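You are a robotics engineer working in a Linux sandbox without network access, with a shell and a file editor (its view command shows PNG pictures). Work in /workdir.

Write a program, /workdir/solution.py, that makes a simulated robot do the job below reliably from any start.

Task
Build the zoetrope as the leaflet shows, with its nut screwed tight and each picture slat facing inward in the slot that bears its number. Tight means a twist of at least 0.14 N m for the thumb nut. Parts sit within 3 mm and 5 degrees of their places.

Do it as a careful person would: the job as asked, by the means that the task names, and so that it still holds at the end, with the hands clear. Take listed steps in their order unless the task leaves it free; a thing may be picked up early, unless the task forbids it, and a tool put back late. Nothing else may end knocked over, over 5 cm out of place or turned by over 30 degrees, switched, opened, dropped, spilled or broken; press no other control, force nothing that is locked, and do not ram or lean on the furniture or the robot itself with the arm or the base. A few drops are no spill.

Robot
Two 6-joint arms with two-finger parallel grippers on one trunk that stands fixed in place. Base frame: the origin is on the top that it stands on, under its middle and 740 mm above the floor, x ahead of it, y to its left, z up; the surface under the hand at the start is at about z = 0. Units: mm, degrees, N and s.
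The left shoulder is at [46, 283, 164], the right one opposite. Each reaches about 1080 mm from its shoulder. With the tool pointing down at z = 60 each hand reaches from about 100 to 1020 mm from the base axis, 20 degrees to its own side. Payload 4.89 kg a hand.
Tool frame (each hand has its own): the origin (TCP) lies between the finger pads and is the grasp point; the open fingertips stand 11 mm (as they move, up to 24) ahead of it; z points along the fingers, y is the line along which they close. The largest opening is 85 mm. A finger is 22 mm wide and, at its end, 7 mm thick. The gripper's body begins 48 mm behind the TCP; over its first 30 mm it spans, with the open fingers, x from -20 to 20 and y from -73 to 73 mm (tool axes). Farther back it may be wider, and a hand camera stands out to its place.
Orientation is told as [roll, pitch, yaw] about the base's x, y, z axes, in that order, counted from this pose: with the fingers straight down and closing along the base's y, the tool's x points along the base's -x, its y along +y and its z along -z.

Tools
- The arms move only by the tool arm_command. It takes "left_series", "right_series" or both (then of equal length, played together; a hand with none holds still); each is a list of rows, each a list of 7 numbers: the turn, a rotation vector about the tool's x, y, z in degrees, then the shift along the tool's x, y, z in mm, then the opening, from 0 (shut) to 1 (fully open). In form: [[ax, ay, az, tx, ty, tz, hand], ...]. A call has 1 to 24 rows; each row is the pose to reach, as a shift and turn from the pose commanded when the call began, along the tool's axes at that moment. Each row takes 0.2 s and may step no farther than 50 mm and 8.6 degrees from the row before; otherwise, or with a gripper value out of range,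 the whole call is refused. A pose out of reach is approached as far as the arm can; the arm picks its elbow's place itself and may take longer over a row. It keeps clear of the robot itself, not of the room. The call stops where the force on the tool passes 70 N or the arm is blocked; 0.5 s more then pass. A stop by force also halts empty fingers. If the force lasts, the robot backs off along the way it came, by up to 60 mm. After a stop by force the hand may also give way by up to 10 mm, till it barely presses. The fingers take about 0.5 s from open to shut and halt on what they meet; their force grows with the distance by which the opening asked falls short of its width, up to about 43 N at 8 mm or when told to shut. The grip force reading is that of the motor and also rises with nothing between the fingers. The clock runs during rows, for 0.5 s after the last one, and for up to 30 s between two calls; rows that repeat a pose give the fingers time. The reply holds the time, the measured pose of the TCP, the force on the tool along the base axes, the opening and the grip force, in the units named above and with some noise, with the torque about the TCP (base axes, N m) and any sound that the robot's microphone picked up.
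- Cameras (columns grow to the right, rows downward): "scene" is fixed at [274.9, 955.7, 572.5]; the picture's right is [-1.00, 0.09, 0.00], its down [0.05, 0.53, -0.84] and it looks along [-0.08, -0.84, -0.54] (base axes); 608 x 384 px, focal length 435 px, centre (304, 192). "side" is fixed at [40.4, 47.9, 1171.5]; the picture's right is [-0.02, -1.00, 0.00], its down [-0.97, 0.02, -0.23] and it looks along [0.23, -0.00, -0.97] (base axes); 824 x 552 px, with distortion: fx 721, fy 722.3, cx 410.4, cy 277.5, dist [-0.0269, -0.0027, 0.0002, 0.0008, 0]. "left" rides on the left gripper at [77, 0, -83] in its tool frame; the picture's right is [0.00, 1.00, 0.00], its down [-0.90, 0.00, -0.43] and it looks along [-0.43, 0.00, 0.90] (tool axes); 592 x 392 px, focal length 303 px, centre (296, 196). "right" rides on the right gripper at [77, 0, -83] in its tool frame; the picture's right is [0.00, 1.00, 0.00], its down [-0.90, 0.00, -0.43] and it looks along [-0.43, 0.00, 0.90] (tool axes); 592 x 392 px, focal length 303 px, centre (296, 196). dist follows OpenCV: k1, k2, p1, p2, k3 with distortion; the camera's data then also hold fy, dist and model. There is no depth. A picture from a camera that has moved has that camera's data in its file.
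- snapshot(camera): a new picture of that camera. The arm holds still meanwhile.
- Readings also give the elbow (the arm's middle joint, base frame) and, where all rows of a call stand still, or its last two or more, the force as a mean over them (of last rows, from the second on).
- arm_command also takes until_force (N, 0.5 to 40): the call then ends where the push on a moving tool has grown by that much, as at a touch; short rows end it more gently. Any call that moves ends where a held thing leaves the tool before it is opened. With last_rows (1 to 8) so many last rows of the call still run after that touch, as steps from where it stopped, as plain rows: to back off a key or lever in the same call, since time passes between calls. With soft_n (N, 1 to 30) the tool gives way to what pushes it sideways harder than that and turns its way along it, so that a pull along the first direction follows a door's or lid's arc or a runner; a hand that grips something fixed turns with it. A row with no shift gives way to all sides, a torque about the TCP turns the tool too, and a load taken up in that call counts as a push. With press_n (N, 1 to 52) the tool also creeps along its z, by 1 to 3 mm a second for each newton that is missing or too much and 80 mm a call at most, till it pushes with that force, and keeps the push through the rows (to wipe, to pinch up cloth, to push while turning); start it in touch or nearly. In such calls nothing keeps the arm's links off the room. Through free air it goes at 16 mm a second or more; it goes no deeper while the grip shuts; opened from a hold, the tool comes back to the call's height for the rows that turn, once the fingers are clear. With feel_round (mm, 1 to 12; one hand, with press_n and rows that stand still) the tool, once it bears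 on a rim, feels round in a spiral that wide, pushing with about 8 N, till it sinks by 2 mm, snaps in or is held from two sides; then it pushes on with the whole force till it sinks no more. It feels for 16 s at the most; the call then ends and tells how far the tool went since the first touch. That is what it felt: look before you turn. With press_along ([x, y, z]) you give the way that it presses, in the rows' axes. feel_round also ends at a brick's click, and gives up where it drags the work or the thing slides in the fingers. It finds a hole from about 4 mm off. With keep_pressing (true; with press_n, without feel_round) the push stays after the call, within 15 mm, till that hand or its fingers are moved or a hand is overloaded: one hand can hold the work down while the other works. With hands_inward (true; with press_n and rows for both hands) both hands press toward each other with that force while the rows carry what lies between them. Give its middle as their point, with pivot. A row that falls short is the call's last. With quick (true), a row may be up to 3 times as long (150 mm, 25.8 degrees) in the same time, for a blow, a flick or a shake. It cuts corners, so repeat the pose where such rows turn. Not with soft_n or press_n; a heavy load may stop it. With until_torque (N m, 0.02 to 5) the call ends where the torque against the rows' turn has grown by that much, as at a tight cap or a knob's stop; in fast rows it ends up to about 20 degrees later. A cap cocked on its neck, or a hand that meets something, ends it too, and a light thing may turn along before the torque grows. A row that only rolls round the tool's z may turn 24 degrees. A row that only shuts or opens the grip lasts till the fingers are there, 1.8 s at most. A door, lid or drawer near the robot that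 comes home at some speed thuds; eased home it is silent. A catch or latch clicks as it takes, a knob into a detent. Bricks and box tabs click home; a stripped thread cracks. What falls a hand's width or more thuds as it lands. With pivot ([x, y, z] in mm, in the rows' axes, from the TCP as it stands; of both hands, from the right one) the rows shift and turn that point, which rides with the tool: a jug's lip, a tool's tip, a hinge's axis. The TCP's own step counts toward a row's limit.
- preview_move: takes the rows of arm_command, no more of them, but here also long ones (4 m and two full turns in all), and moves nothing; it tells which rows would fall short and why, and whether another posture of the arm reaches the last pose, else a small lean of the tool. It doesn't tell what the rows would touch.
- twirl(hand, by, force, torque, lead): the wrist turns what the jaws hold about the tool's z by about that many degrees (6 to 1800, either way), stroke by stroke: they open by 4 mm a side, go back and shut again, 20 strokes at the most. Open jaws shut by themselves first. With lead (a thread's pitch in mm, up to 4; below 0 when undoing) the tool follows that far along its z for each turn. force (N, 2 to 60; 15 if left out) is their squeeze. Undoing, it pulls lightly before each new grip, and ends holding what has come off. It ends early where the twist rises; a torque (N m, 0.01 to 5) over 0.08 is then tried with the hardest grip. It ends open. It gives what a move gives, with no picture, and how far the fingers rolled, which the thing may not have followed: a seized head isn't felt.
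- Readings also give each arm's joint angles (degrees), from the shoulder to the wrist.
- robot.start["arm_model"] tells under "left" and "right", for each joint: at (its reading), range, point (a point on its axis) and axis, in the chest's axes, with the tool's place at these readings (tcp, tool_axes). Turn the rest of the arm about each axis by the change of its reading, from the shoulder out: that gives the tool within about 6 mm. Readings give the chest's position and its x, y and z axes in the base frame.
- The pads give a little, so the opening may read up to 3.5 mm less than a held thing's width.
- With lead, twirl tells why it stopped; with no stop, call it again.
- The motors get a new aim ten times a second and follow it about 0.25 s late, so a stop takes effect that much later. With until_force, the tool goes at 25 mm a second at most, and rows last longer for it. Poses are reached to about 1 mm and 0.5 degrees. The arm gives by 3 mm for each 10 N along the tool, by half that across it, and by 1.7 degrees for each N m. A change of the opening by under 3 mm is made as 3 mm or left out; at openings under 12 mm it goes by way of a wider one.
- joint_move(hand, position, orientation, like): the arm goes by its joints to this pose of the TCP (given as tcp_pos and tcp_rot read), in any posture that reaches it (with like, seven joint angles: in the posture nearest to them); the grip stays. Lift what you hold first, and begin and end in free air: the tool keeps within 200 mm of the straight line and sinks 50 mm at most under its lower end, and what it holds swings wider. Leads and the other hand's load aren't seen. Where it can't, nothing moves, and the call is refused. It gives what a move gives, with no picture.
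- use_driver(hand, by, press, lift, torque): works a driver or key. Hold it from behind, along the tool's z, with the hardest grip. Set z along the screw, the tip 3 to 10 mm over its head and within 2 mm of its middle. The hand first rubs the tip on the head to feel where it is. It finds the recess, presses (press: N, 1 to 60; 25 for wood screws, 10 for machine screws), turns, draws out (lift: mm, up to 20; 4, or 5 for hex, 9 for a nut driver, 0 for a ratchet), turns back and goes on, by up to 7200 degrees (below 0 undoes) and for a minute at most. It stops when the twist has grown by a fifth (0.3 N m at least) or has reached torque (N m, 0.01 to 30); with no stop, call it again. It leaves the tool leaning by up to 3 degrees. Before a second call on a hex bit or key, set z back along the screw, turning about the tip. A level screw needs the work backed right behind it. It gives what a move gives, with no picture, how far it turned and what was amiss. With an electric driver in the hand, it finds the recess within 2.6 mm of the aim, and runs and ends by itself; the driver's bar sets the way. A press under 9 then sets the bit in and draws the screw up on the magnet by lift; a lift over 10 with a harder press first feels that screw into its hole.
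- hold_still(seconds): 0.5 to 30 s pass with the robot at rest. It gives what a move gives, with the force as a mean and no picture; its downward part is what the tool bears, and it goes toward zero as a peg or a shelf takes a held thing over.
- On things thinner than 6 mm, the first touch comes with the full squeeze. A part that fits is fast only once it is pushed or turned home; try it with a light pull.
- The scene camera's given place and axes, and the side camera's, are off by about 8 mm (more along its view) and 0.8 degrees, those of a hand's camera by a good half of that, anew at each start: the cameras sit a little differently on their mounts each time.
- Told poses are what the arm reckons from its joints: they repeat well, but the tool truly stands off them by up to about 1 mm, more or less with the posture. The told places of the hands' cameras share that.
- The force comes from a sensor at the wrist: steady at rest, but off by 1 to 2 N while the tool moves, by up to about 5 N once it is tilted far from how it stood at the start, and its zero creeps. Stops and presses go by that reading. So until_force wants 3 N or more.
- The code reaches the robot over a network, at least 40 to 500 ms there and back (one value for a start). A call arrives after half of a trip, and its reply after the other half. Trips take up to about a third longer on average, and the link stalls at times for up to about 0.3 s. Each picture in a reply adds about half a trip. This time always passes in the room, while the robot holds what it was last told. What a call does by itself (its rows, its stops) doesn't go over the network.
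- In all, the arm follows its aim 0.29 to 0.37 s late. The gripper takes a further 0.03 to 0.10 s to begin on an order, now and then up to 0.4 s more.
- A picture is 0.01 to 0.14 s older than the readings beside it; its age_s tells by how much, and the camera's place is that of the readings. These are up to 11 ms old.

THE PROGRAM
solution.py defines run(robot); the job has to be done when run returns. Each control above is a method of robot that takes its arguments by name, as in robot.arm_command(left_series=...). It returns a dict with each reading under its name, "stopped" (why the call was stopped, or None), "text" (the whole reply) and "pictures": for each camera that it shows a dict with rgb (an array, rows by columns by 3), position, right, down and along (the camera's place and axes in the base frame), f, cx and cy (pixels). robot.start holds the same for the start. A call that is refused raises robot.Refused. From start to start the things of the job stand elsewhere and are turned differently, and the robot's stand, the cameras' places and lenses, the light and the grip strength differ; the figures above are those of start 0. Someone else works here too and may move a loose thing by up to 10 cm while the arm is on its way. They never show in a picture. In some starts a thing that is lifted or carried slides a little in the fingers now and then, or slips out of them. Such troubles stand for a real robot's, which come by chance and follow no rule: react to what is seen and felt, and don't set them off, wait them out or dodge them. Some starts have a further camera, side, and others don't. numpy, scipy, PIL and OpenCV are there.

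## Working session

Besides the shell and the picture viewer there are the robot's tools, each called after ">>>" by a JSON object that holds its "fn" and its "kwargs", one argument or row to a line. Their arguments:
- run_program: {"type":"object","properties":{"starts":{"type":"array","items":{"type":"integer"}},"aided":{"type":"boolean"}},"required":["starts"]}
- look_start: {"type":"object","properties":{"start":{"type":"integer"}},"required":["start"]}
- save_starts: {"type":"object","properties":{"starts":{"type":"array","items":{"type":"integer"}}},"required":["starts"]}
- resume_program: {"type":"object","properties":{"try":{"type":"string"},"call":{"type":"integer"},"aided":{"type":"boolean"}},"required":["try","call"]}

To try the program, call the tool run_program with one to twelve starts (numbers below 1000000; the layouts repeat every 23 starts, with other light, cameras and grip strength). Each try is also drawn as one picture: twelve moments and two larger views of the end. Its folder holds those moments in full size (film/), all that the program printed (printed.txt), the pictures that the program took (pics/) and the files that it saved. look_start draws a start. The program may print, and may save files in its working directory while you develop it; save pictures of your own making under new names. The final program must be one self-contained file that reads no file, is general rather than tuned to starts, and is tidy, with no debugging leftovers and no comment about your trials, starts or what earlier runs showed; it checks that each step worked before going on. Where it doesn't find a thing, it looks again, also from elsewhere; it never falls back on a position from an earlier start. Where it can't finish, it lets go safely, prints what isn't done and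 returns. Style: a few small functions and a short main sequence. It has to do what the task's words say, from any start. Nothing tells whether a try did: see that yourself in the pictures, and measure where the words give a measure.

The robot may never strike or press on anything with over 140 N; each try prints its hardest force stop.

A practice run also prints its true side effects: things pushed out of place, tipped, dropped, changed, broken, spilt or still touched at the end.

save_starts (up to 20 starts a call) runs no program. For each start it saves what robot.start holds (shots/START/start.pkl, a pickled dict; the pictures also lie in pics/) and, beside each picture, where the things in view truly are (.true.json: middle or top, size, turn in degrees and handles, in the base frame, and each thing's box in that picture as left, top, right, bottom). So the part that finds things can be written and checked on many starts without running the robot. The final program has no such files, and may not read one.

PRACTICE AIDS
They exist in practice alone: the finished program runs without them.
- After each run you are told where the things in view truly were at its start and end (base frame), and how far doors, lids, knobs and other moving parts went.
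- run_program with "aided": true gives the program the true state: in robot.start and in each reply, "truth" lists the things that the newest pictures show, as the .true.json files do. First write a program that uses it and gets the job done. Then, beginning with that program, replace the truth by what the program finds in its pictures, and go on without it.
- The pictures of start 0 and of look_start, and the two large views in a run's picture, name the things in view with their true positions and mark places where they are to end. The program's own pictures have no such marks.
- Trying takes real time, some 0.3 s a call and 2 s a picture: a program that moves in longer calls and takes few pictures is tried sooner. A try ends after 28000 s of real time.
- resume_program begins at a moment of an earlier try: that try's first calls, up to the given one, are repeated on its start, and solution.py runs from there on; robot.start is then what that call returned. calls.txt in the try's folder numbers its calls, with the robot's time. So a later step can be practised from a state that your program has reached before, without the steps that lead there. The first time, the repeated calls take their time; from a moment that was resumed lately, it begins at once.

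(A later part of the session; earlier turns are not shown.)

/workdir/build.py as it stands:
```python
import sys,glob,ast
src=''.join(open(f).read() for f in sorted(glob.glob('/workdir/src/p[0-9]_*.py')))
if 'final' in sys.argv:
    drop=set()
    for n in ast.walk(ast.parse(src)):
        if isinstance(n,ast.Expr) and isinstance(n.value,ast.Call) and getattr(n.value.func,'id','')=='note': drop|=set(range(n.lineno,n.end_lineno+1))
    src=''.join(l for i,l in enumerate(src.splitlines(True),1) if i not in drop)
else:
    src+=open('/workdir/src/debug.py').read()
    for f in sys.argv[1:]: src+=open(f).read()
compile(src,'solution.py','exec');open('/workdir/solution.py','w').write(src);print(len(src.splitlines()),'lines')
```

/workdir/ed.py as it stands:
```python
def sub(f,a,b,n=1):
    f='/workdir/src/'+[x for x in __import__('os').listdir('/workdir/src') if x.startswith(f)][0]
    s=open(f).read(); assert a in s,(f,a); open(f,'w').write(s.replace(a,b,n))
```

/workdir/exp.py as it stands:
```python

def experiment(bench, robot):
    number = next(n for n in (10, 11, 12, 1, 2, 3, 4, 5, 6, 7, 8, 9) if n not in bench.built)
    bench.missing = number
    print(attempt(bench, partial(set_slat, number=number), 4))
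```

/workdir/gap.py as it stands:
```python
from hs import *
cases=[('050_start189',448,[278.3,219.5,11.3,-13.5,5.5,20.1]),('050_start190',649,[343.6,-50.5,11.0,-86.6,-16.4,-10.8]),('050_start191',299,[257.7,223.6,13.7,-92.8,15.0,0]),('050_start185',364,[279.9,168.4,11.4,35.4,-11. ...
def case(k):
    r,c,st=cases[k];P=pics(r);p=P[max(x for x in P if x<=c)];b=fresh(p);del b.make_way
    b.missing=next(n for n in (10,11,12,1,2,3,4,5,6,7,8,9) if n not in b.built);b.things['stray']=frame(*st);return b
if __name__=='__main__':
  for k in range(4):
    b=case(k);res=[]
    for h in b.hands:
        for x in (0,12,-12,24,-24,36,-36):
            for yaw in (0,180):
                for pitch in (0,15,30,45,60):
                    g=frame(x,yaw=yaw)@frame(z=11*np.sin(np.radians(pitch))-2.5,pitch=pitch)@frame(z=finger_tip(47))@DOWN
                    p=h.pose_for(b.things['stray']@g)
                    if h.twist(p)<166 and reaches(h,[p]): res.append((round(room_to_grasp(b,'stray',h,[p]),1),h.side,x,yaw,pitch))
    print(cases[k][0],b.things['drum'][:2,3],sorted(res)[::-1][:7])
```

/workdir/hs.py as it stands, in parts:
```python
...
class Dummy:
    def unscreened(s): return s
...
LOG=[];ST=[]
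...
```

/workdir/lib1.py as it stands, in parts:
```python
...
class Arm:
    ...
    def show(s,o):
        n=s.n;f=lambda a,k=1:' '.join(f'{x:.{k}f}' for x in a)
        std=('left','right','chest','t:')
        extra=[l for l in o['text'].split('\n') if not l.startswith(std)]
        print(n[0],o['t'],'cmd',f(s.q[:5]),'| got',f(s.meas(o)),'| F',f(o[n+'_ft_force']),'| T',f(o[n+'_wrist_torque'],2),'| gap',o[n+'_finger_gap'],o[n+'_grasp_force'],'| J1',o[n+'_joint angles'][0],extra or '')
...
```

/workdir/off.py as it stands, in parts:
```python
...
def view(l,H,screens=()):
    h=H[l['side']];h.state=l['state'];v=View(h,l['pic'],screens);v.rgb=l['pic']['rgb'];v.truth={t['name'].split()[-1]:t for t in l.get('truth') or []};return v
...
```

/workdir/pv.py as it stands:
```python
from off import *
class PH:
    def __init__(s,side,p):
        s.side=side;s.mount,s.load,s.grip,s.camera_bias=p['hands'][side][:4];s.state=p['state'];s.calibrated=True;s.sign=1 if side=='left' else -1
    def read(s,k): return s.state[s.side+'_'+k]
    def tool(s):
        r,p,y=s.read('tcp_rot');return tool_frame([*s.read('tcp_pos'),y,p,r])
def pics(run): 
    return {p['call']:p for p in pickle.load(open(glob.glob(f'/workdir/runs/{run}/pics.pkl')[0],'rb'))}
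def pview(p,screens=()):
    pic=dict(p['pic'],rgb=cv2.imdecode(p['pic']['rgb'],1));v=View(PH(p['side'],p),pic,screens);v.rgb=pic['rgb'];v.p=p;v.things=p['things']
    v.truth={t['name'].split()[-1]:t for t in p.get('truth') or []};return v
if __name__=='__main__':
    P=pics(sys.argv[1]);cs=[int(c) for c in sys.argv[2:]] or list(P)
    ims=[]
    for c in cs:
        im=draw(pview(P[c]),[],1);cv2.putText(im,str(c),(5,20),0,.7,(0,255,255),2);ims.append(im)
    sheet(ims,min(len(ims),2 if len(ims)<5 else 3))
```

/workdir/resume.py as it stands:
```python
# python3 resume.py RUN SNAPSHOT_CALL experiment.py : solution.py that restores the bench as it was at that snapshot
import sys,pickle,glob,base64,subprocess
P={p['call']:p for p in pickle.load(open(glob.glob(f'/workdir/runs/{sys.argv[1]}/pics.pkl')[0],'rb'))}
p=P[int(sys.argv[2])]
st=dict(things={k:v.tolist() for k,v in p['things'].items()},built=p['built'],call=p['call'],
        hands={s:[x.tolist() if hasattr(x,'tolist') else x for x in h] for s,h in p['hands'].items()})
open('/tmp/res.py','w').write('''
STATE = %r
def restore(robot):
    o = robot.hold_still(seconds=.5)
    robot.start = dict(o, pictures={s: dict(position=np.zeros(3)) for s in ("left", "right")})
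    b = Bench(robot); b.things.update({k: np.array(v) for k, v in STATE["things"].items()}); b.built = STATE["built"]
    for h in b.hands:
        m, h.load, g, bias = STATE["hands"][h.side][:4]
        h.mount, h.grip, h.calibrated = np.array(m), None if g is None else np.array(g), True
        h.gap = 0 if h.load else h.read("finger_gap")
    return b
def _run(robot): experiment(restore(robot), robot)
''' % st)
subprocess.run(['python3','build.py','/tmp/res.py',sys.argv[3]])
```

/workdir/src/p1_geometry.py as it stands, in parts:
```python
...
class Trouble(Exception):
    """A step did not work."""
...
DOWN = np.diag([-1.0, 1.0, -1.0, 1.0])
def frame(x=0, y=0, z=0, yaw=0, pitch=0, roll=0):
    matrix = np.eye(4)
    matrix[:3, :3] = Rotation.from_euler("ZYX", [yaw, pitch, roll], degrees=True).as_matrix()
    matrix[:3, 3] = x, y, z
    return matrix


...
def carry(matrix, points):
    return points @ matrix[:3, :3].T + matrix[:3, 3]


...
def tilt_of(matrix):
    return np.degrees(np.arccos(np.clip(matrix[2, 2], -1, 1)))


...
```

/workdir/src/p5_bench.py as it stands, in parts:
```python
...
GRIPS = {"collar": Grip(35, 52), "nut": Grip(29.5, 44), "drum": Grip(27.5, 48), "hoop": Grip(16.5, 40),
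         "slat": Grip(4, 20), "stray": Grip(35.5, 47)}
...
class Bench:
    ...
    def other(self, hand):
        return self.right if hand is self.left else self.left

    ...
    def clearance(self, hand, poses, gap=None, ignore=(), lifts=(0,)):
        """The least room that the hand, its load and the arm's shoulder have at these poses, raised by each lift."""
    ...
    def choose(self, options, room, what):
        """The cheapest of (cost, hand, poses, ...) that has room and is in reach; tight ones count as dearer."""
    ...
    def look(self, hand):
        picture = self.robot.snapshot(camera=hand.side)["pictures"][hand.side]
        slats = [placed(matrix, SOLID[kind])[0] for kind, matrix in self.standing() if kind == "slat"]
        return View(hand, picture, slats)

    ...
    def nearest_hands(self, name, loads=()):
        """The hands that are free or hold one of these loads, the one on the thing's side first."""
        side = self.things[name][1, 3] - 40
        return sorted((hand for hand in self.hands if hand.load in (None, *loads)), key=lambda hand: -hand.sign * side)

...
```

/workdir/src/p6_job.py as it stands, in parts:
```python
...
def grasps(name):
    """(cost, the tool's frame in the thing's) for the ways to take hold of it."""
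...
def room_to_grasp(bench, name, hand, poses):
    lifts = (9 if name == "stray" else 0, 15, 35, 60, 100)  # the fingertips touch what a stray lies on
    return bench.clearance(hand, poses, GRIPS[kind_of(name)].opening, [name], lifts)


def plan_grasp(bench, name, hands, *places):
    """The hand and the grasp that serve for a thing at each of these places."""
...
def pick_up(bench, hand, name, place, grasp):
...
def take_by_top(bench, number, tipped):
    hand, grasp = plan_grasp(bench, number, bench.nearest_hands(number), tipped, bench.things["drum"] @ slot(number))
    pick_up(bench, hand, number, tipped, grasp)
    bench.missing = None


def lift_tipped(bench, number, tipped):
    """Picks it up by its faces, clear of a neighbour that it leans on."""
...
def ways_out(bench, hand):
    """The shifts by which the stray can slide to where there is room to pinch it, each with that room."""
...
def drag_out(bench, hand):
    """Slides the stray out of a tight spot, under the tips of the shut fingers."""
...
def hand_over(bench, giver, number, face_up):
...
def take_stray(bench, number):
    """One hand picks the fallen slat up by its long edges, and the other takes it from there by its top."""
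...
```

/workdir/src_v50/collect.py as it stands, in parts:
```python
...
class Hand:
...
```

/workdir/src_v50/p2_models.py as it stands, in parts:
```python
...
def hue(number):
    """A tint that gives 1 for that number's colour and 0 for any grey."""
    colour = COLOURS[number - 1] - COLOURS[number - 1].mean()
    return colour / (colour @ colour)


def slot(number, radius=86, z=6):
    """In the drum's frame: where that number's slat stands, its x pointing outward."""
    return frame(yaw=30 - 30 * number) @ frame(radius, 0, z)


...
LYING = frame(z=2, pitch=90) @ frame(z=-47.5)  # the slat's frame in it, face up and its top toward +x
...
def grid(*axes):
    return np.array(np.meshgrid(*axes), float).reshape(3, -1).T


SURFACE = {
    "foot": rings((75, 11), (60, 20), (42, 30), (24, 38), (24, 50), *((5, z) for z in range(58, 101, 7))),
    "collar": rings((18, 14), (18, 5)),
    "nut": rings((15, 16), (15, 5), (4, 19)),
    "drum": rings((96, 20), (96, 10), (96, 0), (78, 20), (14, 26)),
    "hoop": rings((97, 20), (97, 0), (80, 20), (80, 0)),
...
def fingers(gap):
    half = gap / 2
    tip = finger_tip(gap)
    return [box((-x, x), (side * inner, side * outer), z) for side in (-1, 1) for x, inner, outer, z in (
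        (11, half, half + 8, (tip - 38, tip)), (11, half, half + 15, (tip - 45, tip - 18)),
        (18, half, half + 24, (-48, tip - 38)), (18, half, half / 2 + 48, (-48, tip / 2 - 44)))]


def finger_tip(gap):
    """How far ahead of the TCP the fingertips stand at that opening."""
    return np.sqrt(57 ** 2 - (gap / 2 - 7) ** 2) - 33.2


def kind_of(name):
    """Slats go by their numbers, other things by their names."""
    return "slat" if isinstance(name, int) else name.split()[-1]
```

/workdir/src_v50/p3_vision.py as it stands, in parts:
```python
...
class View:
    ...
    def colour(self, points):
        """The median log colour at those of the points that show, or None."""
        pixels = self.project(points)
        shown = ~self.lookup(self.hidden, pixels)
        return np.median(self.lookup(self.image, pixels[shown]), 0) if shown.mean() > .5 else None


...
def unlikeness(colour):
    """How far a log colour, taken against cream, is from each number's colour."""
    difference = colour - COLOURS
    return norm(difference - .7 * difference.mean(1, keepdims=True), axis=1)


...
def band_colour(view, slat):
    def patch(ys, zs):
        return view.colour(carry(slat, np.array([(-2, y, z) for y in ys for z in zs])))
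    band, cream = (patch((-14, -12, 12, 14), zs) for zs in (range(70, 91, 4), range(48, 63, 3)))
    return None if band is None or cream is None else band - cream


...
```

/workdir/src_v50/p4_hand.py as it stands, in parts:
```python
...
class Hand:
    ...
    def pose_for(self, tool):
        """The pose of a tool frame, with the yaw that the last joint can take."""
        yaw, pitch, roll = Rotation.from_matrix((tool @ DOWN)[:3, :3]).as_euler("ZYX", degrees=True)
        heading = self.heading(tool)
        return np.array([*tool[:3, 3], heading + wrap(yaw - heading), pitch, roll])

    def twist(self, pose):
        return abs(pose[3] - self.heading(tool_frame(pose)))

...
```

```bash
cd /workdir && export OMP_NUM_THREADS=1 && python3 - <<'E'
from ed import sub
sub('p3','''def band_colour(view, slat):
    def patch(ys, zs):
        return view.colour(carry(slat, np.array([(-2, y, z) for y in ys for z in zs])))
    band, cream = (patch((-14, -12, 12, 14), zs) for zs in (range(70, 91, 4), range(48, 63, 3)))
    return None if band is None or cream is None else band - cream


def band_hue(views, slat, number):
    """How much of that number's hue shows where the slat's band should be."""
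    colours = [colour for view in views for colour in [band_colour(view, slat)] if colour is not None]
    return np.mean(colours, 0) @ hue(number) if colours else 0
''','''def band_colour(views, slat):
    """The log colour, against the cream below it, where the slat's band should be; zero if that doesn't show."""
    patches = [carry(slat, grid([-2], (-14, -12, 12, 14), zs)) for zs in (range(70, 91, 4), range(48, 63, 3))]
    colours = [band - cream for view in views for band, cream in [map(view.colour, patches)]
               if band is not None and cream is not None]
    return np.mean(colours, 0) if colours else np.zeros(3)
''')
sub('p3','''                if abs(tipped[2, 0]) < .2 and tilt_of(tipped) > 6 and carry(tipped, SURFACE["slat"])[:, 2].min() > -8]
''','''                if abs(tipped[2, 0]) < .2 and tilt_of(tipped) > 6 and carry(tipped, SURFACE["slat"])[:, 2].min() > -8
                and unlikeness(band_colour(views, tipped))[number - 1] < .35]
''')
sub('p3','band_hue(views, end @ LYING, number) > .45','band_colour(views, end @ LYING) @ hue(number) > .45')
sub('p6','''    colours = [band_colour(views[k > 1], slat) for''','''    colours = [band_colour([views[k > 1]], slat) for''')
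sub('p6','''if support < .3 or any(colour is None for colour in colours):''','''if support < .3 or not all(colour.any() for colour in colours):''')
sub('p6','''    return (slat, grasp) if face_up or band_hue([bench.look(taker).unscreened()], slat, number) > .25 else None
''','''    if face_up or band_colour([bench.look(taker).unscreened()], slat) @ hue(number) > .25:
        return slat, grasp
''')
sub('p6','''    return bench.clearance(hand, poses, GRIPS[kind_of(name)].opening, [name], lifts)
''','''    room = bench.clearance(hand, poses, GRIPS[kind_of(name)].opening, [name], lifts)
    return min(room, bench.clearance(hand, poses, 0, [name])) if kind_of(name) == "slat" else room
''')
sub('p6','support > .63 else None','support > .6 else None')
sub('p6','''def take_by_top(bench, number, tipped):
    hand, grasp = plan_grasp(bench, number, bench.nearest_hands(number), tipped, bench.things["drum"] @ slot(number))
    pick_up(bench, hand, number, tipped, grasp)
    bench.missing = None
''','''def take_by_top(bench, number, tipped):
    """Takes it in the usual way, if it stands steep and free enough for that."""
    if tilt_of(tipped) > 45:
        return False
    try:
        hand, grasp = plan_grasp(bench, number, bench.nearest_hands(number), tipped, place_of(bench, number))
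    except Trouble:
        return False
    pick_up(bench, hand, number, tipped, grasp)
    bench.missing = None
    return True
''')
sub('p6','''    _, (pose,) = bench.choose(options, lambda hand, poses: min(
        room_to_grasp(bench, number, hand, poses), bench.clearance(hand, poses, 0)), "lift the slat")
''','''    _, (pose,) = bench.choose(options, partial(room_to_grasp, bench, number), "lift the slat")
''')
sub('p6','''        if tipped is not None and tilt_of(tipped) < 45:
            return take_by_top(bench, number, tipped)
        if tipped is not None:
            lift_tipped(bench, number, tipped)
''','''        if tipped is not None:
            if take_by_top(bench, number, tipped):
                return
            lift_tipped(bench, number, tipped)
''')
sub('p6','''def bring(bench, hand, target''','''def place_of(bench, number):
    return bench.things["drum"] @ slot(number)


def bring(bench, hand, target''')
sub('p6','''slat @ approach, slat, drum @ slot(number))[1]''','''slat @ approach, slat, place_of(bench, number))[1]''')
sub('p6','''    drum = bench.things["drum"]
    for rise,''','''    taker = bench.other(giver)
    for rise,''')
sub('p6','''place = drum[:2, 3] + reach''','''place = bench.things["drum"][:2, 3] + reach''')
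sub('p6','''[bench.other(giver)], slat @ approach''','''[taker], slat @ approach''')
sub('p6','''targets=[bench.things["drum"] @ slot(number)])''','''targets=[place_of(bench, number)])''')
sub('p6','''hand.pose_for(bench.things["drum"] @ slot(number) @ inv(hand.grip))''','''hand.pose_for(place_of(bench, number) @ inv(hand.grip))''')
sub('p6','''    target = bench.things["drum"] @ slot(number)
''','''    target = place_of(bench, number)
''')
sub('p6','''def drag_out(bench, hand):
    """Slides the stray out of a tight spot, under the tips of the shut fingers."""
    top = carry(bench.things["stray"], np.array([0, 0, 3]))
    starts = [hand.pose_for(frame(*top, yaw, pitch) @ frame(-11 * (pitch > 0), 0, finger_tip(0)) @ DOWN)
              for yaw in range(0, 360, 15) for pitch in (0, 20, 40)]
    options = [(norm(shift) / 3 + 10 * max(0, 8 - room) + start[4] / 2 + hand.twist(start) / 15,
                hand, [start, start + [*shift, 0, 0, 0]])
               for shift, room in ways_out(bench, hand) if room > 5 for start in starts]
    _, (start, end) = bench.choose(''','''def drag_out(bench):
    """Slides the stray out of a tight spot, under the tips of the shut fingers."""
    top, hands = carry(bench.things["stray"], np.array([0, 0, 3])), bench.nearest_hands("stray")
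    starts = [(40 * rank + pitch / 2 + hand.twist(start) / 15, hand, start)
              for (rank, hand), yaw, pitch in product(enumerate(hands), range(0, 360, 15), (0, 15, 30, 40))
              for tips in [frame(*top, yaw, pitch) @ frame(-11 * (pitch > 0), 0, finger_tip(0))]
              for start in [hand.pose_for(tips @ DOWN)]]
    options = [(cost + norm(shift) / 3 + 10 * max(0, 8 - room), hand, [start, start + [*shift, 0, 0, 0]])
               for shift, room in ways_out(bench, hands[0]) if room > 5 for cost, hand, start in starts]
    hand, (start, end) = bench.choose(''')
sub('p6','''        drag_out(bench, bench.nearest_hands("stray")[0])
        raise
    hand_over(bench, pick_up(bench, giver, "stray", bench.things["stray"], grasp), number, face_up)
''','''        drag_out(bench)
        raise
    pick_up(bench, giver, "stray", bench.things["stray"], grasp)
    if abs(carry(grasp, np.array([0, 0, finger_tip(47)]))[0]) > 18:
        raise Trouble("the slat is held too near its end to be handed over")
    hand_over(bench, giver, number, face_up)
''')
sub('p6','''    poses = [hand.pose_for(stray @ grasp) for _, grasp in grasps("stray")]''','''    poses = [hand.pose_for(stray @ grasp) for cost, grasp in grasps("stray") if cost < 50]''')
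sub('p5','''                return [pose for pose, then in zip(way[1:-1], way[2:]) if min(norm(pose - start), norm(pose - then)) > 1] + [target]
''','''                return [pose for before, pose in zip(way, way[1:-1])
                        if min(norm(pose - before), norm(pose - target)) > 1] + [target]
''')
E
sed -i "s/^G\['band_hue'\]=.*/G['band_colour']=lambda *a:COLOURS[4]/" hs.py
cat > gap4.py <<'E'
from gap import *
Hand.call=lambda *a,**k:None
for k in range(4):
    b=case(k);LOG.clear();t=time.time()
    G['find_stray']=lambda b,n:True
    try: take_stray(b,b.missing)
    except Trouble as e: print(k,e)
    print([(l[1],l[2],l[3].round().tolist(),round(l[-1],1)) for l in LOG if l[0]=='chose'],round(time.time()-t))
E
python3 gap4.py
```

```text
[('take the stray', 'left', [257.0, 217.0, 34.0, -204.0, 23.0, -22.0], np.float64(10.6)), ('hold the slat out', 'left', [339.0, 288.0, 214.0, 75.0, 60.0, 0.0], np.float64(14.9)), ('take the slat', 'right', [294.0, 121.0, 289.0, -15.0, 0.0, 60.0], np.float64(10.7))] 1
1 the slat is held too near its end to be handed over
[('take the stray', 'right', [350.0, -89.0, 44.0, -92.0, 13.0, -11.0], np.float64(5.3))] 1
2 there is no way to take the stray
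[('free the slat', 'left', [251.0, 223.0, 42.0, -180.0, 40.0, 0.0], np.float64(7.1))] 8
3 there is no way to free the slat
[] 2
```

```bash
cd /workdir && export OMP_NUM_THREADS=1 && for s in 184 185 187 188 189 190 191 193; do echo $s $(grep -E "is not in its rack" runs/050_start$s/log.txt | awk '{print $2,$5}' | tr '\n' ' ' | cut -c1-150); done; sed -i 's/number=number), 4))/number=number), 7))/' exp.py; python3 resume.py 050_start190 639 exp.py
```

```text
184 #268 2
185 #220 12
187 #244 12 #373 12
188 #204 10 #329 12 #436 2 #578 3 #622 3 #666 3 #710 3 #754 3
189 #179 10 #261 1 #304 2
190 #310 3 #468 4 #556 5 #621 6
191 #266 2
193 #263 2
1583 lines
```

>>> {"fn": "resume_program", "kwargs": {
  "try": "050_start190",
  "call": 639,
  "aided": true
}}

```text
start 190: the program ran to its end; ended at 1422 s after 115 calls; force stops 0; side effects: none; picture: runs/052_start190/film.png
truly, at the start (base frame, mm): zoetrope foot middle [296.0, 66.0, 50.0], turned -72.0 degrees; steel collar middle [128.0, 89.0, 7.0], turned -79.0 degrees; slotted drum middle [276.0, 429.0, 13.0], turned -94.0 degrees; picture slat middle [265.0, -96.0, 53.0], turned -90.0 degrees; picture slat middle [170.0, 216.0, 53.0], turned -90.0 degrees; picture slat middle [360.0, 216.0, 53.0], turned -90.0 degrees; picture slat middle [170.0, -96.0, 53.0], turned -90.0 degrees; picture slat middle [265.0, 216.0, 53.0], turned -90.0 degrees; picture slat middle [360.0, -96.0, 53.0], turned -90.0 degrees; picture slat middle [170.0, 280.0, 53.0], turned -90.0 degrees; picture slat middle [265.0, -160.0, 53.0], turned -90.0 degrees; picture slat middle [360.0, -160.0, 53.0], turned -90.0 degrees; picture slat middle [265.0, 280.0, 53.0], turned -90.0 degrees; picture slat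 middle [170.0, -160.0, 53.0], turned -90.0 degrees; picture slat middle [360.0, 280.0, 53.0], turned -90.0 degrees; red hoop middle [317.0, -342.0, 10.0], turned -125.0 degrees
truly, at the end (base frame, mm): zoetrope foot middle [295.0, 66.0, 50.0], turned -72.0 degrees; steel collar middle [295.0, 65.0, 57.0], turned -85.0 degrees; slotted drum middle [295.0, 66.0, 77.0], turned -91.0 degrees; picture slat middle [381.0, 65.0, 118.0], turned -91.0 degrees; picture slat middle [369.0, 22.0, 118.0], turned -121.0 degrees; picture slat middle [339.0, -12.0, 117.0], turned -151.0 degrees; picture slat middle [295.0, -23.0, 117.0], turned 179.0 degrees; picture slat middle [253.0, -6.0, 117.0], turned 149.0 degrees; picture slat middle [218.0, 22.0, 117.0], turned 119.0 degrees; picture slat middle [170.0, 280.0, 53.0], turned -90.0 degrees; picture slat middle [265.0, -160.0, 53.0], turned -90.0 degrees; picture slat middle [360.0, -160.0, 53.0], turned -90.0 degrees; picture slat middle [297.0, 152.0, 118.0], turned -1.0 degrees; picture slat middle [339.0, 140.0, 118.0], turned -31.0 degrees; picture slat middle [373.0, 109.0, 117.0], turned -61.0 degrees; red hoop middle [317.0, -342.0, 10.0], turned -125.0 degrees
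None
```

```bash
cd /workdir && export OMP_NUM_THREADS=1 && cat > lg.sh <<'E'
#!/bin/bash
# short view of a run's log
grep -E "found stray|TROUBLE|DROPPED|chose (free|take the|hold|lift|put it)|closed|dragged|lower|BUG" runs/$1/log.txt | cut -c1-${2:-150} | tail -${3:-30}
E
chmod +x lg.sh; ./lg.sh 052_start190; python3 resume.py 050_start191 266 exp.py
```

```text
1227 #11 found stray <[343.6 -50.4 11.2 93.3 16.5 11.0]> False 0.77 TRUE [[[343.0 -50.0 15.0] -177.0 106]]
1227 #12 chose take the stray right [349.9 -88.9 44.7 -92.3 13.0 -10.8] cost 143.5 room 5.39
1246 #18 closed stray 36.0 34.9 [-0.70 -0.60 5.40]
1246 #19 pic closed
1248 #22 TROUBLE Trouble('the stray slipped out of the fingers') [0 0]
1261 #32 found stray <[342.4 -50.0 11.3 -93.8 -17.2 0.30]> False 0.79 TRUE [[[342.0 -49.0 15.0] 176.0 106]]
1261 #34 TROUBLE Trouble('there is no way to free the slat') [0 0]
1287 #44 found stray <[342.1 -50.3 10.6 86.1 16.6 9.30]> False 0.72 TRUE [[[342.0 -49.0 15.0] 176.0 106]]
1287 #45 chose take the stray right [343.0 -89.2 44.2 -98.6 13.0 -9.15] cost 137.6 room 7.50
1320 #51 closed stray 36.0 35.1 [1.40 -1.00 4.70]
1320 #52 pic closed
1321 #56 TROUBLE Trouble('the slat is held too near its end to be handed over') [0 0]
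1324 #58 chose put it down right [176.2 -272.6 23.8 94.5 30.0 0.00] cost 23.0 room 12.6
1338 #63 TROUBLE Trouble('the stray slipped out of the fingers') [0 0]
1355 #74 found stray <[186.2 -322.3 -2.26 95.3 -0.90 4.73]> False 0.99 TRUE [[[186.0 -321.0 2.00] 6.00 90]]
1355 #82 chose take the stray right [184.1 -300.0 19.6 95.3 29.1 0.01] cost 53.6 room 9.46
1372 #87 closed stray 36.0 35.3 [-0.70 0.10 -1.20]
1372 #88 pic closed
1373 #91 chose hold the slat out right [295.9 -177.0 179.0 90.0 -30.0 0.00] cost 0 room 15.0
1373 #92 chose take the slat left [295.9 -5.88 243.5 -0.00 0.00 -30.0] cost 6.07 room 10.7
1384 #97 chose hold the slat out right [295.9 -198.3 217.7 -90.0 60.0 0.00] cost 0 room 79.2
1384 #98 chose take the slat left [295.9 22.1 211.0 -0.00 0.00 -60.0] cost 4.78 room 10.7
1402 #105 closed 6 4.10 32.2 [-1.00 2.70 -0.80]
1419 #113 lower 6 [0 0] short 0.78
1583 lines
```

>>> {"fn": "resume_program", "kwargs": {
  "try": "050_start191",
  "call": 266,
  "aided": true
}}

```text
start 191: the program ran to its end; ended at 793 s after 246 calls; force stops 1, the hardest at 102 N; side effects: none; picture: runs/053_start191/film.png
truly, at the start (base frame, mm): zoetrope foot middle [337.0, 130.0, 50.0], turned -104.0 degrees; steel collar middle [165.0, 145.0, 7.0], turned -56.0 degrees; slotted drum middle [260.0, 462.0, 13.0], turned -90.0 degrees; picture slat middle [315.0, -46.0, 53.0], turned -90.0 degrees; picture slat middle [220.0, 266.0, 53.0], turned -90.0 degrees; picture slat middle [410.0, 266.0, 53.0], turned -90.0 degrees; picture slat middle [220.0, -46.0, 53.0], turned -90.0 degrees; picture slat middle [315.0, 266.0, 53.0], turned -90.0 degrees; picture slat middle [410.0, -46.0, 53.0], turned -90.0 degrees; picture slat middle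 [220.0, 330.0, 53.0], turned -90.0 degrees; picture slat middle [315.0, -110.0, 53.0], turned -90.0 degrees; picture slat middle [410.0, -110.0, 53.0], turned -90.0 degrees; picture slat middle [315.0, 330.0, 53.0], turned -90.0 degrees; picture slat middle [220.0, -110.0, 53.0], turned -90.0 degrees; picture slat middle [410.0, 330.0, 53.0], turned -90.0 degrees; red hoop middle [373.0, -289.0, 10.0], turned -125.0 degrees
truly, at the end (base frame, mm): zoetrope foot middle [336.0, 130.0, 50.0], turned -104.0 degrees; steel collar middle [337.0, 129.0, 57.0], turned -58.0 degrees; slotted drum middle [336.0, 130.0, 77.0], turned -89.0 degrees; picture slat middle [425.0, 132.0, 117.0], turned -89.0 degrees; picture slat middle [413.0, 88.0, 118.0], turned -119.0 degrees; picture slat middle [410.0, 266.0, 53.0], turned -90.0 degrees; picture slat middle [220.0, -46.0, 53.0], turned -90.0 degrees; picture slat middle [317.0, 266.0, 53.0], turned -90.0 degrees; picture slat middle [410.0, -46.0, 53.0], turned -90.0 degrees; picture slat middle [220.0, 330.0, 53.0], turned -90.0 degrees; picture slat middle [315.0, -110.0, 53.0], turned -90.0 degrees; picture slat middle [410.0, -110.0, 53.0], turned -90.0 degrees; picture slat middle [334.0, 219.0, 117.0], turned 1.0 degrees; picture slat middle [379.0, 206.0, 118.0], turned -29.0 degrees; picture slat middle [412.0, 176.0, 117.0], turned -59.0 degrees; red hoop middle [373.0, -289.0, 10.0], turned -125.0 degrees
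None
```

```bash
cd /workdir && export OMP_NUM_THREADS=1 && ./lg.sh 053_start191; python3 resume.py 050_start189 304 exp.py
```

```text
665 #65 chose free the slat left [238.5 222.3 38.8 -30.0 0.00 0.00] cost 25.9 room 6.94
684 #69 dragged [-30.0 0.00 0.00 0.00 0.00 0.00] [-0.23 0.12 4.82 0.00 -0.20 0.00] [1.70 -0.60 3.50]
685 #72 TROUBLE Trouble('there is no way to take the stray') [0 0]
701 #82 found stray <[220.6 220.7 12.5 -90.4 15.1 -0.18]> True 1.09 TRUE [[[221.0 220.0 15.0] 180.0 106]]
701 #84 chose take the stray left [220.7 232.1 37.3 89.6 -0.11 0.01] cost 55.8 room 4.81
716 #89 closed stray 36.0 42.1 [0.50 -0.20 -0.10]
716 #90 pic closed
717 #93 chose hold the slat out left [345.0 339.7 198.8 75.0 52.5 -0.00] cost 21.6 room 4.81
717 #102 chose hold the slat out left [352.3 386.7 198.8 60.0 52.5 -0.00] cost 10.4 room 8.53
717 #111 chose hold the slat out left [352.3 336.7 198.8 60.0 52.5 -0.00] cost 0 room 22.7
717 #120 chose hold the slat out left [358.6 381.9 198.8 45.0 52.5 -0.00] cost 0 room 26.2
717 #129 chose hold the slat out left [358.6 331.9 198.8 45.0 52.5 -0.00] cost 0 room 40.7
717 #138 chose hold the slat out left [262.3 312.6 198.8 60.0 52.5 -0.00] cost 3.30 room 10.9
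717 #145 chose hold the slat out left [268.6 307.8 198.8 45.0 52.5 -0.00] cost 0 room 35.1
717 #156 chose hold the slat out left [172.3 156.7 198.8 60.0 52.5 -0.00] cost 0 room 73.4
717 #157 chose hold the slat out left [128.6 151.9 198.8 45.0 52.5 -0.00] cost 0 room 91.4
717 #158 chose hold the slat out left [178.6 151.9 198.8 45.0 52.5 -0.00] cost 0 room 57.5
717 #159 chose hold the slat out left [345.0 339.7 258.8 75.0 52.5 -0.00] cost 21.6 room 4.81
717 #168 chose hold the slat out left [352.3 386.7 258.8 60.0 52.5 -0.00] cost 10.4 room 8.53
717 #177 chose hold the slat out left [352.3 336.7 258.8 60.0 52.5 -0.00] cost 0 room 22.7
717 #186 chose hold the slat out left [358.6 381.9 258.8 45.0 52.5 -0.00] cost 0 room 26.2
717 #195 chose hold the slat out left [358.6 331.9 258.8 45.0 52.5 -0.00] cost 0 room 40.7
717 #204 chose hold the slat out left [262.3 312.6 258.8 60.0 52.5 -0.00] cost 3.30 room 10.9
717 #210 chose hold the slat out left [243.6 351.1 258.8 45.0 52.5 -0.00] cost 0 room 13.4
717 #219 chose hold the slat out left [268.6 307.8 258.8 45.0 52.5 -0.00] cost 0 room 35.1
717 #226 chose hold the slat out left [202.7 241.9 258.8 45.0 52.5 -0.00] cost 0 room 52.4
717 #230 chose hold the slat out left [165.0 159.7 258.8 75.0 52.5 -0.00] cost 0 room 43.8
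717 #232 chose take the slat right [126.2 4.98 351.6 -7.04 6.07 52.9] cost 35.4 room 4.68
774 #237 closed 2 4.10 38.5 [0.40 1.70 3.70]
790 #244 lower 2 [0 0] short 0.75
1583 lines
```

>>> {"fn": "resume_program", "kwargs": {
  "try": "050_start189",
  "call": 304,
  "aided": true
}}

```text
start 189: the program ran to its end; ended at 1151 s after 266 calls; force stops 0; side effects: none; picture: runs/054_start189/film.png
truly, at the start (base frame, mm): zoetrope foot middle [331.0, 78.0, 50.0], turned -99.0 degrees; steel collar middle [140.0, 112.0, 7.0], turned -86.0 degrees; slotted drum middle [421.0, 515.0, 13.0], turned -94.0 degrees; picture slat middle [315.0, -46.0, 53.0], turned -90.0 degrees; picture slat middle [220.0, 266.0, 53.0], turned -90.0 degrees; picture slat middle [410.0, 266.0, 53.0], turned -90.0 degrees; picture slat middle [220.0, -46.0, 53.0], turned -90.0 degrees; picture slat middle [315.0, 266.0, 53.0], turned -90.0 degrees; picture slat middle [410.0, -46.0, 53.0], turned -90.0 degrees; picture slat middle [220.0, 330.0, 53.0], turned -90.0 degrees; picture slat middle [315.0, -110.0, 53.0], turned -90.0 degrees; picture slat middle [410.0, -110.0, 53.0], turned -90.0 degrees; picture slat middle [315.0, 330.0, 53.0], turned -90.0 degrees; picture slat middle [220.0, -110.0, 53.0], turned -90.0 degrees; picture slat middle [410.0, 330.0, 53.0], turned -90.0 degrees; red hoop middle [237.0, -264.0, 10.0], turned -101.0 degrees
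truly, at the end (base frame, mm): zoetrope foot middle [331.0, 77.0, 50.0], turned -99.0 degrees; steel collar middle [331.0, 77.0, 57.0], turned -87.0 degrees; slotted drum middle [331.0, 78.0, 77.0], turned -91.0 degrees; picture slat middle [414.0, 76.0, 117.0], turned -91.0 degrees; picture slat middle [404.0, 34.0, 118.0], turned -122.0 degrees; picture slat middle [410.0, 266.0, 53.0], turned -90.0 degrees; picture slat middle [220.0, -46.0, 53.0], turned -90.0 degrees; picture slat middle [315.0, 266.0, 53.0], turned -90.0 degrees; picture slat middle [410.0, -46.0, 53.0], turned -90.0 degrees; picture slat middle [220.0, 330.0, 53.0], turned -90.0 degrees; picture slat middle [315.0, -110.0, 53.0], turned -90.0 degrees; picture slat middle [410.0, -110.0, 53.0], turned -90.0 degrees; picture slat middle [332.0, 161.0, 117.0], turned -1.0 degrees; picture slat middle [377.0, 154.0, 117.0], turned -31.0 degrees; picture slat middle [403.0, 118.0, 117.0], turned -61.0 degrees; red hoop middle [237.0, -264.0, 10.0], turned -101.0 degrees
None
```

```bash
cd /workdir && export OMP_NUM_THREADS=1 && ./lg.sh 054_start189
```

```text
849 #61 TROUBLE Trouble('the right arm fell short of its aim') [0 0]
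872 #72 found stray <[278.3 219.5 11.0 -13.6 5.57 20.0]> True 1.10 TRUE [[[278.0 219.0 13.0] -106.0 95]]
883 #75 chose take the stray right [256.5 217.2 33.3 155.7 22.6 -21.6] cost 92.4 room 10.4
891 #79 TROUBLE Trouble('the right arm fell short of its aim') [0 0]
914 #90 found stray <[277.0 226.1 27.2 -6.12 -20.3 -7.49]> True 0.42 TRUE [[[278.0 219.0 13.0] -106.0 95]]
954 #100 found stray <[278.8 219.2 10.5 -13.4 5.00 19.8]> True 1.11 TRUE [[[278.0 219.0 13.0] -106.0 95]]
978 #110 found stray <[278.5 219.5 11.3 -13.6 6.21 19.7]> True 1.10 TRUE [[[278.0 219.0 13.0] -106.0 95]]
994 #113 chose take the stray right [257.0 217.3 33.8 155.9 22.0 -21.2] cost 91.7 room 10.7
1009 #119 closed stray 36.1 40.4 [0.50 -0.10 3.80]
1009 #120 pic closed
1011 #123 chose hold the slat out right [330.9 -184.2 214.2 -90.0 60.0 0.00] cost 0 room 64.0
1011 #131 chose hold the slat out right [330.9 -134.2 214.2 -90.0 60.0 0.00] cost 0 room 68.5
1011 #138 chose hold the slat out right [339.1 -183.1 214.2 -75.0 60.0 -0.00] cost 0 room 65.3
1011 #147 chose hold the slat out right [339.1 -133.1 214.2 -75.0 60.0 -0.00] cost 0 room 71.6
1011 #156 chose hold the slat out right [346.7 -179.9 214.2 -60.0 60.0 -0.00] cost 0 room 69.2
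1011 #165 chose hold the slat out right [346.7 -129.9 214.2 -60.0 60.0 -0.00] cost 0 room 76.3
1011 #174 chose hold the slat out right [353.3 -174.9 214.2 -45.0 60.0 -0.00] cost 0 room 75.0
1011 #181 chose hold the slat out right [353.3 -124.9 214.2 -45.0 60.0 -0.00] cost 0 room 82.2
1011 #213 chose hold the slat out right [330.9 -184.2 274.2 -90.0 60.0 0.00] cost 0 room 64.0
1011 #217 chose take the slat left [336.0 -11.8 348.5 -17.5 9.85 -61.5] cost 20.1 room 13.6
1057 #222 TROUBLE Trouble('the right arm fell short of its aim') [0 0]
1057 #223 chose put it down right [362.5 -375.9 23.8 10.3 30.0 -0.00] cost 18.4 room 12.8
1090 #238 found stray <[339.8 -379.2 -1.30 -170.4 -0.41 -1.59]> True 1.09 TRUE [[[341.0 -380.0 2.00] 100.0 90]]
1090 #239 chose take the stray right [339.9 -379.2 17.6 9.58 0.41 0.00] cost 1.85 room 25.0
1108 #244 closed stray 36.1 33.4 [1.40 -0.90 -0.30]
1108 #245 pic closed
1110 #248 chose hold the slat out right [330.9 -170.4 192.6 -90.0 45.0 0.00] cost 0 room 68.8
1110 #249 chose take the slat left [330.9 -37.6 292.7 -0.00 0.00 -45.0] cost 5.72 room 10.7
1127 #255 closed 2 4.00 37.0 [-1.50 -2.20 3.20]
1148 #264 lower 2 [0 0] short 0.75
```

```bash
cd /workdir && grep -v "truth-in-hand\| stray -\?[0-9]* \(True\|False\)" runs/053_start191/log.txt | grep -v "#1[0-9][0-9] \|#2[01][0-9] " | cut -c1-230 | sed -n 1,75p
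```

```text
558 #2 chose get a view left [208.9 266.4 150.0 -0.07 0.00 0.00] cost 0 room 38.6
559 #5 chose get a view left [178.8 186.4 190.0 -0.07 0.00 0.00] cost 0 room 99.6
562 #7 found stray <[248.7 223.0 16.7 -9.74 -9.26 98.0]> tipped 0.47 TRUE [[[258.0 223.0 16.0] 177.0 107]]
562 #8 chose get a view left [218.9 266.4 230.0 -119.0 0.00 0.00] cost 0 room 80.1
574 #11 chose get a view left [218.9 266.4 230.0 -8.97 0.00 0.00] cost 0 room 90.6
578 #14 chose get a view left [218.9 266.4 230.0 101.0 0.00 0.00] cost 0 room 98.3
582 #16 found stray <[257.9 223.6 12.7 -93.0 15.3 1.21]> True 1.10 TRUE [[[258.0 223.0 16.0] 177.0 107]]
582 #17 preview left hand would fall short: row 5, 6, 7 (row 5: the arm would meet the robot's body; short by 5.0 mm and 16.0 degrees; another posture of the arm reaches the last pose)
582 #17 unreachable left [[251.3 222.8 40.6 -180.0 40.0 0.00] [191.3 222.8 40.6 -180.0 40.0 0.00]]
582 #18 preview left hand would fall short: row 2, 3 (row 2: the arm would meet the robot's body; short by 97.0 mm and 0.0 degrees; no clear posture reaches the last pose from here; it does with the tool turned by [9
582 #18 unreachable left [[256.4 224.3 41.3 135.0 30.0 0.00] [178.4 179.3 41.3 135.0 30.0 0.00]]
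582 #19 preview left hand would fall short: row 5, 6, 7 (row 5: the arm would meet the robot's body; short by 5.0 mm and 16.0 degrees; another posture of the arm reaches the last pose)
582 #19 unreachable left [[251.3 222.8 40.6 -180.0 40.0 0.00] [173.4 177.8 40.6 -180.0 40.0 0.00]]
582 #20 preview left hand would fall short: row 5, 6, 7 (row 5: the arm would meet the robot's body; short by 5.0 mm and 16.0 degrees; another posture of the arm reaches the last pose)
582 #20 unreachable left [[251.3 222.8 40.6 -180.0 40.0 0.00] [221.3 222.8 40.6 -180.0 40.0 0.00]]
582 #21 preview left hand would fall short: row 2, 3 (row 2: the arm would meet the robot's body; short by 97.0 mm and 0.0 degrees; no clear posture reaches the last pose from here; it does with the tool turned by [1
582 #21 unreachable left [[256.4 224.3 41.3 135.0 30.0 0.00] [226.4 224.3 41.3 135.0 30.0 0.00]]
582 #22 preview left hand would fall short: row 5, 6, 7 (row 5: the arm would meet the robot's body; short by 5.0 mm and 16.0 degrees; another posture of the arm reaches the last pose)
582 #22 unreachable left [[251.3 222.8 40.6 -180.0 40.0 0.00] [161.3 222.8 40.6 -180.0 40.0 0.00]]
606 #24 preview right hand would fall short: row 5 (row 5: the arm would meet the other arm; short by 31.0 mm and 0.0 degrees; no clear posture reaches the last pose from here; it does with the tool turned by [7.0, 1
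606 #24 unreachable right [[261.9 220.5 41.0 150.0 15.0 0.00] [201.9 220.5 41.0 150.0 15.0 0.00]]
606 #25 preview right hand would fall short: row 3, 4, 5 (row 3: the arm would meet the other arm; short by 62.0 mm and 20.0 degrees; no clear posture reaches the last pose from here)
606 #25 unreachable right [[251.3 222.8 40.6 180.0 40.0 0.00] [191.3 222.8 40.6 180.0 40.0 0.00]]
606 #26 preview right hand would fall short: row 3, 4, 5 (row 3: the arm would meet the other arm; short by 26.0 mm and 7.0 degrees; no clear posture reaches the last pose from here; it does with the tool turned by [
606 #26 unreachable right [[255.8 223.4 41.3 165.0 30.0 0.00] [195.8 223.4 41.3 165.0 30.0 0.00]]
606 #27 preview right hand would fall short: row 4, 5 (row 4: the arm would meet the other arm; short by 39.0 mm and 0.0 degrees; no clear posture reaches the last pose from here; it does with the tool turned by [21.
606 #27 unreachable right [[256.4 224.3 41.3 135.0 30.0 0.00] [178.4 179.3 41.3 135.0 30.0 0.00]]
606 #28 preview right hand would fall short: row 3, 4, 5 (row 3: the arm would meet the other arm; short by 13.0 mm and 3.0 degrees; no clear posture reaches the last pose from here; it does with the tool turned by [
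606 #28 unreachable right [[256.0 223.9 41.3 150.0 30.0 0.00] [178.1 178.9 41.3 150.0 30.0 0.00]]
606 #29 preview right hand would fall short: row 5 (row 5: the arm would meet the other arm; short by 46.0 mm and 0.0 degrees; no clear posture reaches the last pose from here; it does with the tool turned by [13.0, 
606 #29 unreachable right [[261.9 220.5 41.0 150.0 15.0 0.00] [183.9 175.5 41.0 150.0 15.0 0.00]]
606 #30 preview right hand would fall short: row 3, 4, 5 (row 3: the arm would meet the other arm; short by 62.0 mm and 20.0 degrees; no clear posture reaches the last pose from here; it does with the tool turned by 
606 #30 unreachable right [[251.3 222.8 40.6 180.0 40.0 0.00] [173.4 177.8 40.6 180.0 40.0 0.00]]
606 #31 preview right hand would fall short: row 3, 4, 5 (row 3: the arm would meet the other arm; short by 26.0 mm and 7.0 degrees; no clear posture reaches the last pose from here; it does with the tool turned by [
606 #31 unreachable right [[255.8 223.4 41.3 165.0 30.0 0.00] [177.9 178.4 41.3 165.0 30.0 0.00]]
606 #32 preview right hand would fall short: row 3, 4, 5 (row 3: the arm would meet the other arm; short by 74.0 mm and 21.0 degrees; no clear posture reaches the last pose from here)
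606 #32 unreachable right [[251.5 224.5 40.6 165.0 40.0 0.00] [191.5 224.5 40.6 165.0 40.0 0.00]]
606 #33 chose free the slat right [261.9 220.5 41.0 150.0 15.0 0.00] cost 116.2 room 2.85
620 #37 feel right [0.45 0.88 4.37 0.10 -0.20 0.00] [-0.70 0.00 1.30] stopped in row 3 (right hand): the force on the tool changed by as much as was asked; the commanded pose now lies on the row's line, as far along as the tool go
622 #38 dragged [-30.0 0.00 0.00 0.00 0.00 0.00] [2.55 0.28 4.27 -0.10 0.10 -0.40] [2.60 -1.00 4.90]
623 #41 TROUBLE Trouble('the right arm fell short of its aim') [0 0]
625 #42 feel right [0.20 0.10 -39.8 0.00 0.00 -0.10] [-0.30 -0.10 -0.70] None
628 #44 reply arm_command [stops so far: 1, the hardest at 102 N stopped in row 5 (right hand): the force on the tool passed its limit at 102 N (the readings are from after the stop); the commanded pose is now the measured one]
628 #46 TROUBLE Trouble('the right arm stopped: stopped in row 5 (right hand): the force on the tool passed its limit at 102 N (the readings are from after the stop); the commanded pose is now the measured one') [0 0]
631 #47 reply arm_command [stops so far: 1, the hardest at 102 N]
631 #47 feel right [-1.20 -1.90 0.30 0.10 -0.30 0.80] [-0.70 -0.10 -0.70] None
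636 #48 reply arm_command [stops so far: 1, the hardest at 102 N]
638 #49 reply arm_command [stops so far: 1, the hardest at 102 N]
638 #50 chose get a view left [208.9 266.4 150.0 -0.07 0.00 0.00] cost 0 room 38.6
642 #51 reply arm_command [stops so far: 1, the hardest at 102 N]
642 #53 chose get a view left [178.8 186.4 190.0 -0.07 0.00 0.00] cost 0 room 99.6
644 #54 reply arm_command [stops so far: 1, the hardest at 102 N]
644 #55 found stray <[227.6 221.8 19.3 -7.37 -6.10 95.6]> tipped 0.45 TRUE [[[239.0 222.0 16.0] 179.0 107]]
644 #56 chose get a view left [218.9 266.4 230.0 -119.0 0.00 0.00] cost 0 room 80.1
656 #57 reply arm_command [stops so far: 1, the hardest at 102 N]
656 #59 chose get a view left [218.9 266.4 230.0 -8.97 0.00 0.00] cost 0 room 90.6
660 #60 reply arm_command [stops so far: 1, the hardest at 102 N]
660 #62 chose get a view left [218.9 266.4 230.0 101.0 0.00 0.00] cost 0 room 98.3
665 #63 reply arm_command [stops so far: 1, the hardest at 102 N]
665 #64 found stray <[238.5 223.1 12.5 -90.6 15.2 1.54]> True 1.05 TRUE [[[239.0 222.0 16.0] 179.0 107]]
665 #65 chose free the slat left [238.5 222.3 38.8 -30.0 0.00 0.00] cost 25.9 room 6.94
679 #66 reply arm_command [stops so far: 1, the hardest at 102 N]
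680 #67 reply arm_command [stops so far: 1, the hardest at 102 N]
682 #68 reply arm_command [stops so far: 1, the hardest at 102 N stopped in row 3 (left hand): the force on the tool changed by as much as was asked; the commanded pose now lies on the row's line, as far along as the tool got]
682 #68 feel left [-0.13 0.02 5.32 0.00 -0.10 0.00] [0.70 -0.50 1.40] stopped in row 3 (left hand): the force on the tool changed by as much as was asked; the commanded pose now lies on the row's line, as far along as the tool got
684 #69 reply arm_command [stops so far: 1, the hardest at 102 N]
684 #69 dragged [-30.0 0.00 0.00 0.00 0.00 0.00] [-0.23 0.12 4.82 0.00 -0.20 0.00] [1.70 -0.60 3.50]
685 #70 reply arm_command [stops so far: 1, the hardest at 102 N]
685 #72 TROUBLE Trouble('there is no way to take the stray') [0 0]
688 #73 reply arm_command [stops so far: 1, the hardest at 102 N]
688 #73 feel left [0.30 -0.60 0.20 -0.00 0.00 0.00] [0.50 -0.60 0.10] None
688 #74 chose get a view left [208.5 223.1 230.0 -132.0 0.00 0.00] cost 0 room 102.8
693 #75 reply arm_command [stops so far: 1, the hardest at 102 N]
693 #77 chose get a view left [208.5 223.1 230.0 -22.0 0.00 0.00] cost 0 room 104.0
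697 #78 reply arm_command [stops so far: 1, the hardest at 102 N]
```

```bash
cd /workdir && export OMP_NUM_THREADS=1 && ls runs/053_start191/film | tr '\n' ' '; python3 - <<'E'
from pv import *
P=pics('053_start191')
for c in sorted(P):
    if 30<c<54:
        s=P[c]['state'];print(c,P[c]['side'],*[(k,s[k]) for k in ('right_tcp_pos','right_tcp_rot','right_joint angles','right_elbow','left_tcp_pos','left_elbow')])
E
python3 pv.py 053_start191 40 41 45 46
```

```text
00_0s.png 01_26s.png 02_53s.png 03_84s.png 04_109s.png 05_137s.png 06_164s.png 07_335s.png 08_414s.png 09_520s.png 10_642s.png 11_793s.png 40 left ('right_tcp_pos', [233.2, 221.1, 46.9]) ('right_tcp_rot', [-0.1, 14.9, 150.0]) ('right_joint angles', [68.6, 35.7, 0.0, 89.3, 122.8, 104.8, -81.1]) ('right_elbow', [143.9, -187.0, 508.8]) ('left_tcp_pos', [520.6, 348.9, 380.0]) ('left_elbow', [18.0, 406.9, 587.0])
41 right ('right_tcp_pos', [233.2, 221.1, 46.9]) ('right_tcp_rot', [-0.1, 14.9, 150.0]) ('right_joint angles', [68.6, 35.7, 0.0, 89.3, 122.8, 104.8, -81.1]) ('right_elbow', [143.9, -187.0, 508.8]) ('left_tcp_pos', [520.6, 348.9, 380.0]) ('left_elbow', [18.0, 406.9, 587.0])
45 left ('right_tcp_pos', [285.4, 250.7, 53.4]) ('right_tcp_rot', [-5.3, 13.0, 128.4]) ('right_joint angles', [65.3, 39.7, 0.0, 81.2, 119.8, 104.0, -63.6]) ('right_elbow', [167.0, -170.9, 490.8]) ('left_tcp_pos', [520.7, 348.9, 380.0]) ('left_elbow', [18.0, 406.9, 587.0])
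46 right ('right_tcp_pos', [285.4, 250.7, 53.4]) ('right_tcp_rot', [-5.3, 13.0, 128.4]) ('right_joint angles', [65.3, 39.7, 0.0, 81.2, 119.8, 104.0, -63.6]) ('right_elbow', [167.0, -170.9, 490.8]) ('left_tcp_pos', [520.7, 348.9, 380.0]) ('left_elbow', [18.0, 406.9, 587.0])
52 left ('right_tcp_pos', [450.0, -299.9, 379.5]) ('right_tcp_rot', [0.1, 0.3, -0.1]) ('right_joint angles', [-2.1, -13.9, 0.0, 97.3, 83.0, 89.9, -2.0]) ('right_elbow', [-42.0, -409.0, 576.9]) ('left_tcp_pos', [208.5, 267.0, 150.1]) ('left_elbow', [-260.9, 451.9, 440.9])
```

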